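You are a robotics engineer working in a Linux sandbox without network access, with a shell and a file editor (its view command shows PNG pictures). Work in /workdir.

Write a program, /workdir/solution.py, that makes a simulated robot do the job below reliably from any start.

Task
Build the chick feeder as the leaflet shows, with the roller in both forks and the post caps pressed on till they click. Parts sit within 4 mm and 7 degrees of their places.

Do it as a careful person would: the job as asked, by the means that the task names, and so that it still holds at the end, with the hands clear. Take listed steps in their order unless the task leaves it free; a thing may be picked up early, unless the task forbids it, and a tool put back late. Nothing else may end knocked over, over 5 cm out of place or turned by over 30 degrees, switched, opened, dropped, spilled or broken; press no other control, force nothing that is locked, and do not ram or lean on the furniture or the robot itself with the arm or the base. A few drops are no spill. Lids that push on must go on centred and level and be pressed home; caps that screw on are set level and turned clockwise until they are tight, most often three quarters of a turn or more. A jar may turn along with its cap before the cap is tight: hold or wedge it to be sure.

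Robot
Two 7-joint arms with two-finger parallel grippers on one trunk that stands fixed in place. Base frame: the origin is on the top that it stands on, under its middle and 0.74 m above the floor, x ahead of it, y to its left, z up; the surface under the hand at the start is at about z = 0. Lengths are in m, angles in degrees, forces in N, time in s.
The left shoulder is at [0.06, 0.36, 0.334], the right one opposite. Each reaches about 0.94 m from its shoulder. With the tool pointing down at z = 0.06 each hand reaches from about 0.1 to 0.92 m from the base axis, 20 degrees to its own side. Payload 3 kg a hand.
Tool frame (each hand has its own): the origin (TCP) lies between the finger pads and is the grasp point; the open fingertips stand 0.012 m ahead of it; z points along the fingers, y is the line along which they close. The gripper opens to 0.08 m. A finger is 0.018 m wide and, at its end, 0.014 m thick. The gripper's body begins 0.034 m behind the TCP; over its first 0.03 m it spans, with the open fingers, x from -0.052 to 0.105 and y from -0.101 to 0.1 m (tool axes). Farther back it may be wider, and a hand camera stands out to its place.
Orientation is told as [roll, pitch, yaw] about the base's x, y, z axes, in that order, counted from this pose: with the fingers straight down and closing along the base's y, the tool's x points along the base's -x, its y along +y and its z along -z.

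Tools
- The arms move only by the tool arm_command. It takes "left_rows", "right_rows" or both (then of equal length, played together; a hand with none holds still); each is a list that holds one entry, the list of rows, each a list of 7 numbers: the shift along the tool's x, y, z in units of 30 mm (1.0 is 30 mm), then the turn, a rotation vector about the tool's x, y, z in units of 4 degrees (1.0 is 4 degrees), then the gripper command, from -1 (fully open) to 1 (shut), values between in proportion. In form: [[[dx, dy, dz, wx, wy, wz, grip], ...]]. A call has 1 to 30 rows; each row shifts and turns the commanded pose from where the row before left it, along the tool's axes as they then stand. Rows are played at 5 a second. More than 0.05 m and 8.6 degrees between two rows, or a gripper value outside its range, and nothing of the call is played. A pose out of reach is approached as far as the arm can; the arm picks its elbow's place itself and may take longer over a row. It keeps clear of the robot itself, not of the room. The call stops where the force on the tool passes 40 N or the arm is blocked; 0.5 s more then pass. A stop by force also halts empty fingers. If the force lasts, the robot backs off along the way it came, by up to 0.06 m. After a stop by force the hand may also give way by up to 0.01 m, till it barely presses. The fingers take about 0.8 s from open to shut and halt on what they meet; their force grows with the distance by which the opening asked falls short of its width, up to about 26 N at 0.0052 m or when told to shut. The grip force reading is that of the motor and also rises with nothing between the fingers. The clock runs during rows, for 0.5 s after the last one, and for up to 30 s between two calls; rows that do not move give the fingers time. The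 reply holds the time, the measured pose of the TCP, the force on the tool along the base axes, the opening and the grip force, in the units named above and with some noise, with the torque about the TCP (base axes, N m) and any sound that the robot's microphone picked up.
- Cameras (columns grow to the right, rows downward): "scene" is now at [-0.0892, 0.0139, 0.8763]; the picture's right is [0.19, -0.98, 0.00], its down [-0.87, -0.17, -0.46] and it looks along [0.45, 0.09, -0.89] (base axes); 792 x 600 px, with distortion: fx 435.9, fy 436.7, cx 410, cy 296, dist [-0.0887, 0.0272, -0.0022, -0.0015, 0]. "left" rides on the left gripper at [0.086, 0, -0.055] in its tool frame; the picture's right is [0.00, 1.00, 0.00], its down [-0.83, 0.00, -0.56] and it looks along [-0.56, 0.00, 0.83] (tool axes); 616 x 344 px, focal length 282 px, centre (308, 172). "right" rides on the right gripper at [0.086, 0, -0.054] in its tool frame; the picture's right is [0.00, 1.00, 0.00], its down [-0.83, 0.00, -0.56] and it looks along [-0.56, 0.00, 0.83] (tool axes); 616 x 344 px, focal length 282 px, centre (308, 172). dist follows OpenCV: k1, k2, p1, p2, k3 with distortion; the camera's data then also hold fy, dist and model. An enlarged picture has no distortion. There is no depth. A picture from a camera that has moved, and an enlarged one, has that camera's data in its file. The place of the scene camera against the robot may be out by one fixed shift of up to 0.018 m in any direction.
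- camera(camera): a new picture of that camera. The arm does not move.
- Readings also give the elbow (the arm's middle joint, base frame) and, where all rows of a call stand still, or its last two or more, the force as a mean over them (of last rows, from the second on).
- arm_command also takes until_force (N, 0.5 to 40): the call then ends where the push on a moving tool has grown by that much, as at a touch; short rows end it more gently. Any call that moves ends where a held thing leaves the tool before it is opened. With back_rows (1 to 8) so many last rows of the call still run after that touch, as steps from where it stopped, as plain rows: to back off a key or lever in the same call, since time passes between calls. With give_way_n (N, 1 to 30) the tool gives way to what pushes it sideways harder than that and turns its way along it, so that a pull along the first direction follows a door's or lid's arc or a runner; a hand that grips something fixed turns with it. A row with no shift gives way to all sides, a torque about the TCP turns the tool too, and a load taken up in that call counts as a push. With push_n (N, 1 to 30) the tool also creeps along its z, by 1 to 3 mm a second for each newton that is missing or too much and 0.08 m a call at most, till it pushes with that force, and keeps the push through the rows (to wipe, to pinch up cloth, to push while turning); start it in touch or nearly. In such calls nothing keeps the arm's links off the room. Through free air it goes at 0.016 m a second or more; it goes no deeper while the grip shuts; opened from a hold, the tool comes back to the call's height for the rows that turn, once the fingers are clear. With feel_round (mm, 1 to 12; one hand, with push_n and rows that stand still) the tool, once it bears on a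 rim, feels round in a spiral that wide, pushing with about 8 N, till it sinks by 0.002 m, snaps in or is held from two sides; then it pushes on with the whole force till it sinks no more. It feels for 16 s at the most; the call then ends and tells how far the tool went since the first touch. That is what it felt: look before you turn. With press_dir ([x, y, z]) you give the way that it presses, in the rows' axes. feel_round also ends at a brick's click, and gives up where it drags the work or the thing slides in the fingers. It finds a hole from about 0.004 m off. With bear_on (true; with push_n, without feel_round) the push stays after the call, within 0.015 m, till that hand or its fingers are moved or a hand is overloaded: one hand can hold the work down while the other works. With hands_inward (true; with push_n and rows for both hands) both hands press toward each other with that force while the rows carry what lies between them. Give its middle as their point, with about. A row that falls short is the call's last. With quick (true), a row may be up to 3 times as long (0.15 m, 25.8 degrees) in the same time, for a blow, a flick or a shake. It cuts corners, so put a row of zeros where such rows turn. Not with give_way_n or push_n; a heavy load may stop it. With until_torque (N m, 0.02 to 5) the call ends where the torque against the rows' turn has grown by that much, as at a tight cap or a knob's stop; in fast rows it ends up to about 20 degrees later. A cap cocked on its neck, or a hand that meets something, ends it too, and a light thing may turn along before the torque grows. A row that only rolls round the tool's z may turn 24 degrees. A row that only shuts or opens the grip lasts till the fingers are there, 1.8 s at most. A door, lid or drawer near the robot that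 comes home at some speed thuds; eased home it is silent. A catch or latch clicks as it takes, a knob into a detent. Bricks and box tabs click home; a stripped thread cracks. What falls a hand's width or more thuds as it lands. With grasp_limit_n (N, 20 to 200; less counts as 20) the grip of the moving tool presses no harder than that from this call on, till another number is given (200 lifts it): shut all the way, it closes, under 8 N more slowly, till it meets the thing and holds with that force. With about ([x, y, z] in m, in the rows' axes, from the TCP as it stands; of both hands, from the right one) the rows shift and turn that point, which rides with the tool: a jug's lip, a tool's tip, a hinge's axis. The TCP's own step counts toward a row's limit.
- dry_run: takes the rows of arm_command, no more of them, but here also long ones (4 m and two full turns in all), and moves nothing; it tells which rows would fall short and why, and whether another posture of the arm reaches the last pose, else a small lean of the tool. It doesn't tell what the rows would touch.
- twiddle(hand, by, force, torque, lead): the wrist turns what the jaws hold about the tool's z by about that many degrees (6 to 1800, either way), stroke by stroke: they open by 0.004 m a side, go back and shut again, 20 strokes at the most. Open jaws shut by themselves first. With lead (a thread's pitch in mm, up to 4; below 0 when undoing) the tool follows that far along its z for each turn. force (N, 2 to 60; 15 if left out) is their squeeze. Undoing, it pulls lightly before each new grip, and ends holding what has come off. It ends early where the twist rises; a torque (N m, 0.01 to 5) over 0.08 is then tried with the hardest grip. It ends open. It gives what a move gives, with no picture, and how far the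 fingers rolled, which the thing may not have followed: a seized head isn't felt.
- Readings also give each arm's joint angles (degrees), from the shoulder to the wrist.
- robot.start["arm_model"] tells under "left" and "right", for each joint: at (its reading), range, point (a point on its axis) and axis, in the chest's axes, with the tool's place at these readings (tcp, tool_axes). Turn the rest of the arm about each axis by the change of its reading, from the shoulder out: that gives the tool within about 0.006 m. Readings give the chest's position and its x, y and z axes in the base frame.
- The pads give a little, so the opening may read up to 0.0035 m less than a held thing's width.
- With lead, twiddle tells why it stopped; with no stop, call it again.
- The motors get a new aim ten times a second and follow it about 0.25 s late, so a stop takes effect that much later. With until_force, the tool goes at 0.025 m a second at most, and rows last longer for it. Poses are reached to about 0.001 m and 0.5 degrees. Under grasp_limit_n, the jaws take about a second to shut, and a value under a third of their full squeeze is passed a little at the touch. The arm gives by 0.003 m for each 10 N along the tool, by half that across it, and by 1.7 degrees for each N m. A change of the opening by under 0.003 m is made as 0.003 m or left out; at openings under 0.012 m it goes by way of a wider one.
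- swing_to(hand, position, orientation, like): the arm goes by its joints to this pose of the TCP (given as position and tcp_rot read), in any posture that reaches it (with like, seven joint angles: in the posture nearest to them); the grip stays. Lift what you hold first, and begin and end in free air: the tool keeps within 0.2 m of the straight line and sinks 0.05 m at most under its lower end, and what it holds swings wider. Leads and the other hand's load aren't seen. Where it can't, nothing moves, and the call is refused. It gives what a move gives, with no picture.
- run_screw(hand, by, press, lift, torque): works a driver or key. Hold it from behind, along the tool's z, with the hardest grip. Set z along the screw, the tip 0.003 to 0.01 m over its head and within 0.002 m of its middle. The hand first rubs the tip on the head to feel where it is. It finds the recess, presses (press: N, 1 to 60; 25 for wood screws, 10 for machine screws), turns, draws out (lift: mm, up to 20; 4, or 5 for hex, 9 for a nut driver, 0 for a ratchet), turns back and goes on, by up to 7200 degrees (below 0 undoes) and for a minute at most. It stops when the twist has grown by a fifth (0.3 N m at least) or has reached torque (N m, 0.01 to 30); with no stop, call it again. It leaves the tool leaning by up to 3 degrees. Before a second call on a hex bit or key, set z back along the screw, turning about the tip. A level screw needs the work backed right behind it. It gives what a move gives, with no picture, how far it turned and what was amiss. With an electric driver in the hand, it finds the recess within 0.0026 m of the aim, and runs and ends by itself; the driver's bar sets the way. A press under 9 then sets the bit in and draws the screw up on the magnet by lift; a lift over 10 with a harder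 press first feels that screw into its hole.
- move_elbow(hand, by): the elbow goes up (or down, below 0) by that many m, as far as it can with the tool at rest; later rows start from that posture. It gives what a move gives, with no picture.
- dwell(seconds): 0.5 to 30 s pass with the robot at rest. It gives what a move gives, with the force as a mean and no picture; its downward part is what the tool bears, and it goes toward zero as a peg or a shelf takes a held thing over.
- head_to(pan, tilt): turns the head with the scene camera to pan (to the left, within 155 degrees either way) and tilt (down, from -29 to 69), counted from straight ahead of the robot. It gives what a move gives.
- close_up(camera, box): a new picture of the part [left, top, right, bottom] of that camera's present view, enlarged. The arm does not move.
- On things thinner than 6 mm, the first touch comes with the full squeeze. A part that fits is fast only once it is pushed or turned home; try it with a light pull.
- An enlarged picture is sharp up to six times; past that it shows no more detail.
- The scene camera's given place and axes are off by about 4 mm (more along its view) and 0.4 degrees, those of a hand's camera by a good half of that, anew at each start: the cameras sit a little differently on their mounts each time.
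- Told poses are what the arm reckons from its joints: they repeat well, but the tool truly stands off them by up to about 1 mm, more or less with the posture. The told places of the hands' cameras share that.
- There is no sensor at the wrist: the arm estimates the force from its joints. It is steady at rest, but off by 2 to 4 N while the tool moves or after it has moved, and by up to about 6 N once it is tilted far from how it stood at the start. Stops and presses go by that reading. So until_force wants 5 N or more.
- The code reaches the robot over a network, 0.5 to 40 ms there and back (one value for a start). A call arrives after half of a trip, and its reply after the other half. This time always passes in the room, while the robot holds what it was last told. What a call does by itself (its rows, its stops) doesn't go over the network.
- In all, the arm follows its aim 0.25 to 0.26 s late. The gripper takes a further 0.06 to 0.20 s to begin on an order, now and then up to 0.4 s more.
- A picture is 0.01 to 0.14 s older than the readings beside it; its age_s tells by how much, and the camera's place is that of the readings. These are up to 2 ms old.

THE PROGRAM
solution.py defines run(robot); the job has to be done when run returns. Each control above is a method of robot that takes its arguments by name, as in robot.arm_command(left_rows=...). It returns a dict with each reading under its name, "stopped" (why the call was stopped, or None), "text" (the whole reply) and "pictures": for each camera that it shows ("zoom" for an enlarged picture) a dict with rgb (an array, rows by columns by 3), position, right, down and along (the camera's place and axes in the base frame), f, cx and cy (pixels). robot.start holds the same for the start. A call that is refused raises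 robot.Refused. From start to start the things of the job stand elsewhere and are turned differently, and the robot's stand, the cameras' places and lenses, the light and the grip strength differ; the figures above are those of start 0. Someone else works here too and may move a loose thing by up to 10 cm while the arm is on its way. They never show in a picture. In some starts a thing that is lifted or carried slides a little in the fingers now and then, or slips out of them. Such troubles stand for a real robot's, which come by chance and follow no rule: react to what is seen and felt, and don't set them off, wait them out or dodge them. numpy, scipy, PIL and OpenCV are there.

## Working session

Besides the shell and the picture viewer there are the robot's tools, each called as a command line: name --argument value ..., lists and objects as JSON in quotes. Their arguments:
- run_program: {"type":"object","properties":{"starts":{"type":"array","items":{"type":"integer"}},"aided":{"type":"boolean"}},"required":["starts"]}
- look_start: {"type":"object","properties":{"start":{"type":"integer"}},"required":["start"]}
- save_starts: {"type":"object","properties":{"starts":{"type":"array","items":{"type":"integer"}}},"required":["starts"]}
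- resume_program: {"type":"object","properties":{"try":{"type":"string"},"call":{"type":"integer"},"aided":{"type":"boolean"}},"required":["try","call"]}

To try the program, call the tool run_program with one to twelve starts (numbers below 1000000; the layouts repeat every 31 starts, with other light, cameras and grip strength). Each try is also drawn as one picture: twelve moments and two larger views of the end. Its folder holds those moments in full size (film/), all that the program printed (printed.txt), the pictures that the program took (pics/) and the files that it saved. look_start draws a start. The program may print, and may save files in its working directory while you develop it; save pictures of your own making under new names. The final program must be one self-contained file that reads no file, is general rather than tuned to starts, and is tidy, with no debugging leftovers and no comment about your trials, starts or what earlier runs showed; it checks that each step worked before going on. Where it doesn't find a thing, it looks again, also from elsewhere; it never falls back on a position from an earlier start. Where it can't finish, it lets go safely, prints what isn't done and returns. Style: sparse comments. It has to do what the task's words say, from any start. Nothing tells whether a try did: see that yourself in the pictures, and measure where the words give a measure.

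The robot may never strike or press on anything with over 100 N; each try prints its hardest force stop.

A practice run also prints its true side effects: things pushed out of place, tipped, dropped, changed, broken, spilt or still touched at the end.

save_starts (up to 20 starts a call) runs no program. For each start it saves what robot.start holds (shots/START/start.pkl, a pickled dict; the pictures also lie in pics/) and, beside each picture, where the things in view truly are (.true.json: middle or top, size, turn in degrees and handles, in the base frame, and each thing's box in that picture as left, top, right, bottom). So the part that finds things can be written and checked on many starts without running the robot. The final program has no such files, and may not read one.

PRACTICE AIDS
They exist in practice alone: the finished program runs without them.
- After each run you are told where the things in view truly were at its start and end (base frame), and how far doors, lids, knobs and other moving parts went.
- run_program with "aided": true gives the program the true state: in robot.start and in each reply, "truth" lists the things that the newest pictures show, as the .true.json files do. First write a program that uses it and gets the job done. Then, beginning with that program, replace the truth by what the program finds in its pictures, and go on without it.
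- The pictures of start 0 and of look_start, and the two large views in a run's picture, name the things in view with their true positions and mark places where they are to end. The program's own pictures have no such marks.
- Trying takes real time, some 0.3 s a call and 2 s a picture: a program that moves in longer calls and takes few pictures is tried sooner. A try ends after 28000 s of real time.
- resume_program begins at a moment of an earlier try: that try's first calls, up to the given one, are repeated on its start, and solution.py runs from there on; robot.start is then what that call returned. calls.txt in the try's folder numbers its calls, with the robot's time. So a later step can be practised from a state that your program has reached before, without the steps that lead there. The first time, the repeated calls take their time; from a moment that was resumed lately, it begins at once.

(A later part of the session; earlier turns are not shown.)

View /workdir/dev/m.png

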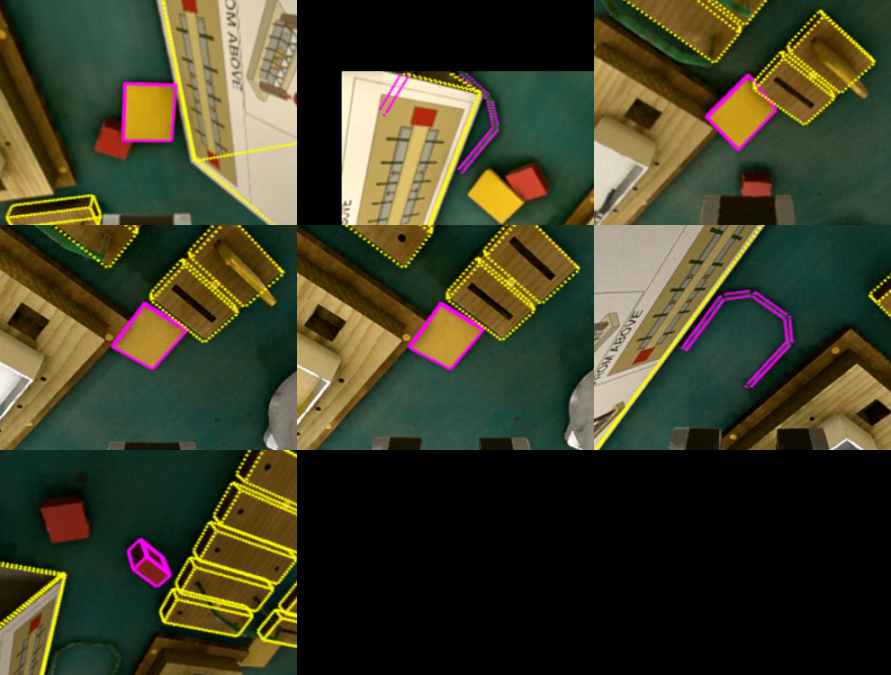

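```bash
cd /workdir; ls; ls dev; wc -l src/*; cat dev/build.sh
```

```text
dev
pics
runs
shots
solution.py
src
src_024
src_027
src_033
src_034
src_037
src_038
start0
build.sh
d.sh
dbg.py
ed.py
exlib.py
fall.py
l.sh
lg.py
load.py
m.png
m1.png
m2.png
m3.png
ml.py
mont.py
mp.py
ms
mset.py
off.py
plot.py
rect.py
res.sh
s.sh
t1.py
t10.py
t11.py
t12.py
t13.py
t14.py
t15.py
t16.py
t17.py
t18.py
t19.py
t2.py
t20.py
t21.py
t22.py
t23.py
t24.py
t25.py
t3.py
t30.py
t31.py
t32.py
t33.py
t34.py
t35.py
t36.py
t4.py
t40.py
t41.py
t42.py
t43.py
t44.py
t5.py
t50.py
t51.py
t52.py
t53.py
t54.py
t55.py
t56.py
t6.py
t7.py
t8.py
t9.py
top.py
tr.sh
truth.py
x1.py
x2.py
x3.py
x4.py
x5.py
x6.py
x7.py
x8.py
x9.py
xd.py
xh.py
xs.py
xs2.py
z1.py
    97 src/a_head.py
   196 src/b_shapes.py
   239 src/c_vision.py
   213 src/d_find.py
   147 src/e_kin.py
   179 src/f_rig.py
   411 src/g_plan.py
   630 src/h_job.py
  2112 total
#!/bin/sh
# build.sh [extra files...] : src + extras -> solution.py
cd /workdir && cat src/*.py "$@" > solution.py && python3 -m py_compile solution.py && rm -rf __pycache__
```

```bash
cd /workdir; cat src/g_plan.py
```

```text
# ---------------------------------------------------------------- the room and the ways through it

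JIG = Shape("jig", [box(186, 76, (-38, -25))])
STAND = Shape("stand", [box((0, 195), 210, (0, 4))])
RACKS = {HOOP: Shape("rack", [box(18, 55, (0, 20))]), DIVIDER: Shape("rack", [box(21, 34, (0, 17))]),
         POST: Shape("rack", [box(28, 28, (0, 26))])}


def grounded(shape, T):
    return raised(T, -carry(T, shape.corners)[:, 2].min())


class Part:
    """A part at T. Rest is the height at which it stands level, or None where it may lie anyhow."""

    def __init__(self, shape, T, rest):
        self.shape, self.T, self.rest = shape, T, rest
        self.built = self.held = self.handy = False
        self.failed = []
        self.settle()

    def settle(self):
        """Takes out of the measured pose what the way that the part rests rules out."""
        shape, T = self.shape, self.T
        if self.rest is not None or shape is ROLLER:
            lean = -np.arcsin(T[2, 0]) / DEG * (shape is HOOP or self.rest is None)
            self.T = shift(*T[:2, 3], T[2, 3] if self.rest is None else self.rest) @ spin(y=lean, z=heading_of(T))
        elif shape not in RACKS or not self.upright:
            normal = max([*T[:3, :3].T, *-T[:3, :3].T], key=lambda axis: axis[2])
            flat = grounded(shape, pose(self.middle, turn(np.cross(normal, UP)) @ T[:3, :3]) @ shift(*-shape.middle))
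            if np.abs(carry(flat - T, shape.corners)).max() < 3 * MM:
                self.T = flat

    def doubt(self, mm):
        anyhow = self.rest is None and self.shape is not ROLLER
        return (tumbled_doubt if anyhow else resting_doubt)(self.shape, self.T, mm)

    def distrust(self, hand, grasp):
        """What a grasp costs for being like those that have failed."""
        alike = [np.linalg.norm(old.T[:3, 3] - grasp.T[:3, 3]) < 12 * MM and abs(old.T[:3, 1] @ grasp.T[:3, 1]) > 0.9
                 for _, old in self.failed]
        return sum(alike) + 1.5 * self.failed.count((hand, grasp)) + 0.7 * sum(old is hand for old, _ in self.failed)

    @property
    def upright(self):
        return self.T[2, 2] > 0.8

    @property
    def middle(self):
        return carry(self.T, self.shape.middle)


class Room:
    """What stands where."""

    def __init__(self, trunk, low, high):
        self.low, self.high = low, high
        (_, right), (far, left) = low / MM, high / MM
        beyond = [box((far + 50, far + 400), 2000, 1500), box(2000, (right - 400, right - 60), 1500),
                  box(2000, (left + 150, left + 900), (0, 290))]
        self.bounds = trunk + [(HEAD, np.eye(4)), (Shape("walls", beyond), np.eye(4))]
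        self.fixed, self.parts, self.base = [], [], None
        self.to_come = []  # parts imagined in their places, when planning ahead

    def on_table(self, points):
        return ((points[:, :2] > self.low) & (points[:, :2] < self.high)).all(1)

    def things(self, *without):
        gone = [shape for shape, _ in self.to_come]
        parts = [(p.shape, p.T) for p in self.parts if not p.held and p not in without and p.shape not in gone]
        return self.fixed + [(BASE, self.base), (JIG, self.base)] + parts + self.to_come

    def beside_base(self):
        return [thing for thing in self.things() if thing[0] not in (BASE, JIG)]

    def solids(self, *without):
        return Solids(self.bounds + self.things(*without))

    def loose(self, shape):
        return [p for p in self.parts if p.shape is shape and not p.built and not p.held]


class Grasp:
    """A way to take a part: T is the tool's pose in the part's frame before the jaws shut, shut the pose after.

    A grasp that is askew or aside lets the jaws turn or push the part into line.
    """

    def __init__(self, point, heading, width, cost, tilt=0, along=0, aside=0, askew=0, frame=np.eye(4)):
        self.width, self.pushes = width * MM, bool(aside or askew)
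        self.cost = cost + (tilt / 14) ** 2 + abs(aside) / 5 + (askew / 18) ** 2
        self.fine = self.cost < 7  # good enough to put the part in with
        rise = 12 * np.cos(tilt * DEG) + 9 * abs(np.sin(tilt * DEG)) - 12
        centre = frame @ shift(*np.array(point) * MM + UP * rise * MM) @ spin(z=heading)
        lean = spin(y=tilt) @ POINTING_DOWN
        self.shut = centre @ shift(x=along * MM) @ lean
        self.T = centre @ spin(z=askew) @ shift(along * MM, aside * MM) @ lean
        across_jaws = width * (np.cos(askew * DEG) + abs(np.sin(askew * DEG)))
        self.opening = min((across_jaws + 18 + 2 * abs(aside)) * MM, OPEN)


def grasps(point, heading, width, cost=0.0, tilts=(15, 30, 45), alongs=(), asides=(), askews=(), lean=15):
    def both(values):
        return [0] + [s * v for v in values for s in (-1, 1)]

    return [Grasp(point, heading + side, width, cost + abs(along) / lean, tilt, along, aside, askew)
            for side, tilt, along, aside, askew in itertools.product((0, 180), *map(both, (tilts, alongs, asides, askews)))]


def pinches(shape, spots, axes):
    return [(spot, np.eye(3)[axis], float(2 * shape.half[axis] / MM)) for spot in spots for axis in axes]


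GRASPS = {
    TROUGH: grasps((0, 0, 26), 0, 56, alongs=(35, 70, 100)),
    DIVIDER: grasps((0, 0, 52), 0, 50) + grasps((0, 0, 52), 90, 5, 0.5),
    HOOP: grasps((0, 0, 93.7), 90, 5, tilts=(15, 30)),
    POST: grasps((0, 0, 133), 0, 26, tilts=(15, 30)) + grasps((0, 0, 133), 90, 26, 0.5, tilts=(15, 30)),
    ROLLER: grasps((0, 0, 3), 0, 26, alongs=(30, 60, 90, 120), asides=(20,)) + [
        grasp for end in (-147, 147) for grasp in grasps((end, 0, 2), 0, 6, 12.0)],
    CAP: [grasp for heading in (0, 90) for grasp in grasps(
        (0, 0, 15), heading, 34, tilts=(15, 30, 45, 60), alongs=(13,), asides=(12,), askews=(20, 38), lean=2)],
}
PINCHES = {  # for parts that have fallen: a point, the line of the jaws or else of the wire, the width in mm
    TROUGH: pinches(TROUGH, grid((-80, -45, 0, 45, 80), 0, 20), (1, 2)),
    DIVIDER: pinches(DIVIDER, grid(0, 0, (10, 20, 38, 48)), (0, 1)) + pinches(DIVIDER, grid(0, (-15, 0, 15), 29), (0, 2)),
    HOOP: [(spot, unit(b - a), 5) for a, b, _ in HOOP.rods for spot in along(a, b, 24 * MM)],
    POST: pinches(POST, grid(0, 0, (10, 30, 50, 72, 95)), (0, 1)),
    ROLLER: [],
    CAP: pinches(CAP, grid(0, 0, 9), (0, 1)),
}
HOVER = 0.085
MEETING = (0.35, -0.12, 0.26), (0.55, 0.12, 0.36)  # the space in which a part changes hands
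Plan = namedtuple("Plan", "cost part hand grasp seat then", defaults=[None])


class Planner:
    """Chooses postures and ways that keep an arm, its hand and its load clear of everything."""

    def __init__(self, rig, room):
        self.rig, self.room = rig, room

    def hand_gap(self, T, width, solids):
        """How far the hand is from coming too near to anything; below zero it is."""
        fingers, body = hand_at(T, width)[:2], hand_at(T, width)[2:]
        lowest = min(carry(P, shape.corners)[:, 2].min() for shape, P in fingers + body)
        if lowest < 1.5 * MM or Solids(fingers).gap(solids) < 0.8 * MM:
            return -1.0
        return Solids(body).gap(solids) - 5 * MM

    def arm_gap(self, hand, q, solids, other, tool=None):
        """The least distance from the arm to anything at each posture; with tool, also from these balls on it."""
        arm = hand.arm
        tools, balls = arm.place(q)
        own, own_radii = beads(hand_at(np.eye(4), OPEN / 2)) if tool is None else tool
        own = own @ tools[:, :3, :3].transpose(0, 2, 1) + tools[:, None, :3, 3]
        moving = np.concatenate([balls[:, arm.trunk:], own], 1)
        radii = np.r_[arm.radius[arm.trunk:], own_radii]
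        count = len(radii) if tool else len(arm.radius) - arm.trunk
        room = solids.distance(moving[:, :count].reshape(-1, 3)).reshape(len(q), -1)
        gap = (np.minimum(room, moving[:, :count, 2]) - radii[:count]).min(1)
        fore = arm.wrist - arm.trunk
        between = np.linalg.norm(moving[:, fore:, None] - balls[:, None, :arm.trunk], axis=3)
        gap = np.minimum(gap, (between - radii[fore:, None] - arm.radius[:arm.trunk]).min((1, 2)) - 0.03)
        between = cdist(moving.reshape(-1, 3), other[0]) - other[1]
        return np.minimum(gap, (between.min(1).reshape(len(q), -1) - radii).min(1) - 0.03)

    def parked_body(self, hand):
        idle = copy.copy(hand)
        (idle.T, idle.q), idle.part = hand.park, None
        return idle.body()

    def surroundings(self, other):
        """The solids and the balls to keep clear of. The other hand may be approached if it holds out a part."""
        if not other.part:
            return self.room.solids(), other.body()
        offered = hand_at(other.T, other.width) + [(other.part.shape, other.part.T)]
        balls = other.arm.place(other.q[None])[1][0], other.arm.radius
        return Solids(self.room.bounds + self.room.things() + offered), balls

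    def reach(self, hand, poses, width, solids, other, give=0.0):
        """The cost and the first posture of going through the poses, or None. Give narrows the margins."""
        gaps, arm, most = [], hand.arm, 9 + give / MM
        for T in poses[::-1]:
            gaps.append(self.hand_gap(T, width, solids))
            if gaps[-1] < -give:
                return None
        options = arm.postures(poses[-1])
        if not len(options):
            return None
        options = options[np.argsort(arm.strain(options))]
        options = options[np.sort(np.unique(np.rint(options[:, :6] / 10), axis=0, return_index=True)[1])[:40]]
        room = self.arm_gap(hand, options, solids, other)
        costs = np.where(room > 5 * MM - give, arm.strain(options) + 20 * np.maximum(0, 0.05 - room), np.inf)
        for _ in range(3):
            q, cost = options[costs.argmin()], costs.min()
            costs[np.abs(options - q).max(1) < 25] = np.inf
            for T in poses[-2::-1]:
                q = arm.follow(q, T) if cost < most else None
                if q is None or self.arm_gap(hand, q[None], solids, other)[0] < 5 * MM - give:
                    break
                cost = max(cost, arm.strain(q[None])[0])
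            else:
                if cost < most:
                    return cost + 80 * max(0, 0.015 - min(gaps)), q
        return None

    def approach(self, hand, T, width, solids, other, height=HOVER, give=0.0, lengthwise=False):
        """The cost, the direction and the first posture of the best way in to T, or None."""
        leaning, rolled = T[2, 2] > -0.99 and height == HOVER, abs(T[2, 1]) > 0.15
        for way in [-T[:3, 2]] if lengthwise or rolled else [UP] + [-T[:3, 2], unit(-T[:3, 2] * (2, 2, 1))] * bool(leaning):
            found = self.reach(hand, [raised(T, h, way) for h in np.linspace(height, 0, 4)], width, solids, other, give)
            if found:
                return found[0], way, found[1]
        return None

    def plan(self, part, seats, height, fine=True):
        """The best hand, grasp, way in, posture and seat for taking the part to one of the seats, or None."""
        around, there = self.room.solids(), self.room.solids(part)
        others = {hand: self.parked_body(self.rig.other(hand)) for hand in self.rig.hands}
        best, known = None, {}
        cradled = Solids([(part.shape, part.T)]).gap(Solids(self.room.fixed)) < 5 * MM
        options = [(grasp.cost + part.distrust(hand, grasp), grasp, hand)
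                   for grasp, hand in itertools.product(GRASPS[part.shape], self.rig.hands)
                   if part.upright and (grasp.fine or not fine) and not (cradled and grasp.pushes)]
        for least, grasp, hand in sorted(options, key=lambda option: option[0]):
            if best and least + 0.4 > best.cost:
                break
            pick = self.approach(hand, part.T @ grasp.T, grasp.opening, around, others[hand])
            for seat in seats if pick else ():
                T = seat @ grasp.shut
                key = (hand, grasp.width, *np.round(T, 3).ravel())
                if key not in known:
                    known[key] = self.approach(hand, T, grasp.width + 12 * MM, there, others[hand], height)
                if known[key]:
                    travel = np.abs(np.r_[known[key][2] - pick[2], pick[2] - hand.q]).sum() / 1500
                    cost = least + pick[0] + known[key][0] + travel
                    if not best or cost < best.cost:
                        best = Plan(cost, part, hand, grasp, seat)
        return best

    def deepest(self, part, solids):
        """Grasps of a part that lies anyhow, each as deep as there is room for."""
        for spot, line, width in PINCHES[part.shape]:
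            line = part.T[:3, :3] @ line
            y = unit(np.cross(UP, line)) if part.shape is HOOP else line
            x = unit(np.cross(y, UP))
            frame = inverse(part.T) @ pose(carry(part.T, spot), np.column_stack([x, y, np.cross(x, y)]))
            for heading, tilt in itertools.product((0, 180), range(-45, 46, 15)) if abs(y[2]) < 0.6 else ():
                options = (Grasp((0, 0, up), heading, width, up / 4, tilt, frame=frame) for up in (0, 3, 6, 8, 10, 11.2, 12))
                yield from itertools.islice((g for g in options if self.hand_gap(part.T @ g.T, g.opening, solids) > 0), 1)

    def meeting(self, giver, grasp):
        """The cost, the pose and the posture in which the giver best holds out its part to be taken by that grasp."""
        taker, noise, found = self.rig.other(giver), np.random.default_rng(0), []
        solids, parked, side = self.room.solids(giver.part), self.parked_body(taker), np.sign(giver.arm.point[0, 1])
        turns = Rotation.from_quat(noise.normal(size=(2000, 4))).as_matrix()
        handy = turns[..., 2] @ (0.3, -side, -0.7) + turns @ (giver.hold @ grasp.T)[:3, 2] @ (0.3, side, -0.7)
        posed = copy.copy(giver)
        posed.part = copy.copy(giver.part)
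        for rotation in turns[np.argsort(-handy)[:50]]:
            posed.T = pose(noise.uniform(*MEETING), rotation)
            offer = self.reach(giver, [posed.T @ shift(z=-back) for back in (0, 0.03, 0.06)], giver.width, solids, parked)
            if offer and len(found) < 6:
                posed.q, posed.part.T = offer[1], posed.T @ giver.hold
                take = self.approach(taker, posed.part.T @ grasp.T, grasp.opening, *self.surroundings(posed), lengthwise=True)
                if take:
                    found.append((offer[0] + take[0], posed.T, posed.q))
        return min(found, key=lambda option: option[0], default=None)

    def relay(self, part, seats, height):
        """A plan in which one hand picks up a fallen part and the other takes it over to put it in, or None."""
        if part.rest is not None:
            return None
        around, there, found = self.room.solids(), self.room.solids(part), []
        givings, takings = [], {}
        for hand, grasp in itertools.product(self.rig.hands, self.deepest(part, around)):
            way = self.approach(hand, part.T @ grasp.T, grasp.opening, around, self.parked_body(self.rig.other(hand)))
            givings += [Plan(way[0] + grasp.cost + part.distrust(hand, grasp), part, hand, grasp, None)] if way else []
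        for hand, grasp, seat in itertools.product(self.rig.hands, GRASPS[part.shape], seats):
            if givings and grasp.cost < 5 and not grasp.pushes:
                way = self.approach(hand, seat @ grasp.shut, grasp.width + 12 * MM, there,
                                    self.parked_body(self.rig.other(hand)), height)
                takings.setdefault((hand, grasp), []).extend([Plan(way[0] + grasp.cost, part, hand, grasp, seat)] if way else [])
        pairs = [(giving, min(plans, key=lambda plan: plan.cost)) for giving in givings for (hand, _), plans in takings.items()
                 if plans and hand is not giving.hand]
        tried = 0
        for giving, taking in sorted(pairs, key=lambda pair: pair[0].cost + pair[1].cost):
            gap = min(Solids(hand_at(a.T @ shift(z=-back), a.opening)).gap(Solids(hand_at(b.T, b.width)))
                      for a, b in itertools.permutations((giving.grasp, taking.grasp)) for back in (0, 0.015, 0.04))
            if gap > 4 * MM and tried < 12 and len(found) < 4:
                tried += 1
                giver = copy.copy(giving.hand)
                giver.part, giver.hold, giver.width = part, inverse(giving.grasp.T), giving.grasp.width
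                meeting = self.meeting(giver, taking.grasp)
                if meeting:
                    cost = giving.cost + taking.cost + meeting[0] + 100 * max(0, 0.02 - gap)
                    found.append(giving._replace(cost=cost, then=taking))
        return min(found, key=lambda plan: plan.cost, default=None)

    def plan_ahead(self, part, seats, height, to_come):
        self.room.to_come = to_come
        plan = self.plan(part, seats, height)
        self.room.to_come = []
        return plan

    def free_spots(self, part, seats, height, to_come=()):
        """Poses on the open table from which the part can well be taken to its seats."""
        solids, was = self.room.solids(part), part.T
        spots = grid(np.arange(150, 720, 40), np.arange(-640, 641, 40), 0)
        spots = spots[self.room.on_table(spots + (0.1, 0.1, 0)) & self.room.on_table(spots - (0.1, 0.1, 0))]
        options = []
        for turned in range(0, 360, 30):
            rest = grounded(part.shape, spin(z=heading_of(was) + turned) @ shift(*-part.shape.middle))
            points = carry(raised(rest, 0.02), LOOKS[part.shape].core[::3])
            room = solids.distance((spots[:, None] + points).reshape(-1, 3)).reshape(len(spots), -1).min(1)
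            costs = np.linalg.norm(spots - part.middle, axis=1) + 8 * np.maximum(0, 0.09 - room)
            options += [(costs[i], shift(*spots[i]) @ rest) for i in np.flatnonzero(room > 0.04)]
        tried, found = [], []
        for _, T in sorted(options, key=lambda o: o[0]):
            if len(found) < 3 and len(tried) < 25 and all(apart(T, other)[0] > 0.07 for other in tried):
                tried.append(T)
                part.T = T
                plan = self.plan_ahead(part, seats, height, list(to_come))
                found += [T] * bool(plan and plan.cost < 2.5)
        part.T = was
        return [T @ twin for T in found for twin in part.shape.twins if twin[2, 2] > 0]

    def vantages(self, hands, points, distance, headings, slant):
        """Hands, poses and postures from which a camera sees the points, from about that far and that way."""
        miss = np.random.default_rng(0).normal(size=(1200, 6)) * np.linspace(0, 1.5, 1200)[:, None]
        heading = np.resize(headings, len(miss)) + 20 * miss[:, 0]
        sights = Rotation.from_euler("yz", np.column_stack([12 * miss[:, 1] - slant, heading]), degrees=True).apply(-UP)
        eyes = points.mean(0) - sights * distance * np.exp(0.2 * miss[:, 2:3])
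        turns = np.column_stack([15 * miss[:, 3], 20 * miss[:, 4] + 0.7 * (34 - slant), heading + 40 * miss[:, 5]])
        options = []
        for eye, angles, cost in zip(eyes, turns, (miss ** 2) @ (1, 1, 1, 0.4, 0.2, 0.2)):
            T = shift(*eye) @ spin(*angles) @ POINTING_DOWN @ shift(*-CAMERA[:3, 3])
            seen = carry(inverse(T @ CAMERA), points)
            flat = seen[:, :2] / np.maximum(seen[:, 2:], MM)
            if (np.abs(flat) < (0.95, 0.55)).all():
                options.append((cost + 6 * (flat.mean(0) ** 2).sum(), eye, T))
        options.sort(key=lambda option: option[0])
        rooms = {hand: Solids(self.room.bounds + self.room.things() + self.rig.other(hand).blocks()) for hand in hands}
        others, found = {hand: self.rig.other(hand).body() for hand in hands}, []
        for (cost, eye, T), hand in itertools.product(options, hands):
            while found and found[0][0] < cost + 1.5:
                yield found.pop(0)[1:]
            hidden = rooms[hand].hide(eye, points) | Solids(hand_at(T, hand.width, boom=False)).hide(eye, points)
            if hidden.mean() < 0.45 and self.hand_gap(T, hand.width, rooms[hand]) > 0.015:
                reached = self.reach(hand, [T], hand.width, rooms[hand], others[hand])
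                if reached:
                    cost += 4 * hidden.mean() + reached[0] + np.abs(reached[1] - hand.q).sum() / 500
                    found = sorted(found + [(cost, hand, T, reached[1])], key=lambda option: option[0])
        yield from (option[1:] for option in found)

    def routes(self, hand, goal, refused=()):
        """Lists of postures that lead to the goal posture by swings that touch nothing, plain ones first."""
        arm, solids, other = hand.arm, self.room.solids(), self.rig.other(hand).body()
        tool, ends = beads(hand_at(np.eye(4), hand.width) + hand.load()), np.array([hand.q, goal])
        gaps, poses = self.arm_gap(hand, ends, solids, other, tool), arm.place(ends)[0]
        lean = max(30 if hand.part else 80, 10 + np.arccos(np.clip(-poses[:, 2, 2], -1, 1)).max() / DEG)

        def clear(a, b):
            if any(np.abs(np.array([a, b]) - leg).max() < 20 for leg in refused):
                return False
            path = np.linspace(a, b, int(np.abs(b - a).max() / 2.5) + 4)
            for some in (path[::-5], path):
                tools = arm.place(some)[0]
                away = np.linalg.norm(tools[:, None, :3, 3] - poses[:, :3, 3], axis=2)
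                need = np.minimum(0.03, (gaps - 3 * MM + 0.08 * away).min(1))
                if (tools[:, 2, 2] > -np.cos(lean * DEG)).any() or (self.arm_gap(hand, some, solids, other, tool) < need).any():
                    return False
            return True

        def exits(q):
            found = [q]
            for way in (UP, unit((1, 0, 1)), unit((1, np.sign(arm.point[0, 1]), 1))):
                rung, T = q, arm.place(q[None])[0][0]
                for _ in range(6 if way is UP else 3):
                    T = raised(T, 0.06, way)
                    rung = arm.follow(rung, T) if T[2, 3] < 0.56 else None
                    if rung is None or not clear(q, rung):
                        break
                    found.append(rung)
            return found

        def shortened(path):
            reached = next(i for i in range(len(path) - 1, 0, -1) if i == 1 or clear(path[0], path[i]))
            return [path[reached]] + (shortened(path[reached:]) if reached < len(path) - 1 else [])

        if clear(hand.q, goal):
            yield [goal]
        outs, ins = exits(hand.q), exits(goal)
        for i, j in sorted(itertools.product(range(len(outs)), range(len(ins))), key=lambda p: (sum(p), max(p)))[1:60]:
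            if clear(outs[i], ins[j]):
                yield [outs[i]] * (i > 0) + [ins[j]] * (j > 0) + [goal]
        trees = [[[end[0]]] + [[end[0], q] for q in end[1:]] for end in (outs, ins)]  # each branch from its root on
        noise, weights = np.random.default_rng(0), np.array([1, 1, 0.8, 0.8, 0.4, 0.4, 0.2])
        for turn_of in range(1200):
            grown, met = trees[turn_of % 2], trees[1 - turn_of % 2]
            aim = noise.normal(grown[noise.integers(len(grown))][-1] + noise.random() * (ends[1 - turn_of % 2] - ends[turn_of % 2]) / 2,
                               noise.uniform(4, 20) / weights ** 0.5)
            branch = min(grown, key=lambda b: np.linalg.norm((b[-1] - aim) * weights))
            if arm.slack(aim).min() > 4 and clear(branch[-1], aim):
                grown.append(branch + [aim])
                nearest = min(met, key=lambda b: np.linalg.norm((b[-1] - aim) * weights))
                if clear(aim, nearest[-1]):
                    yield shortened((grown[-1] + nearest[::-1])[::1 - 2 * (turn_of % 2)])
```

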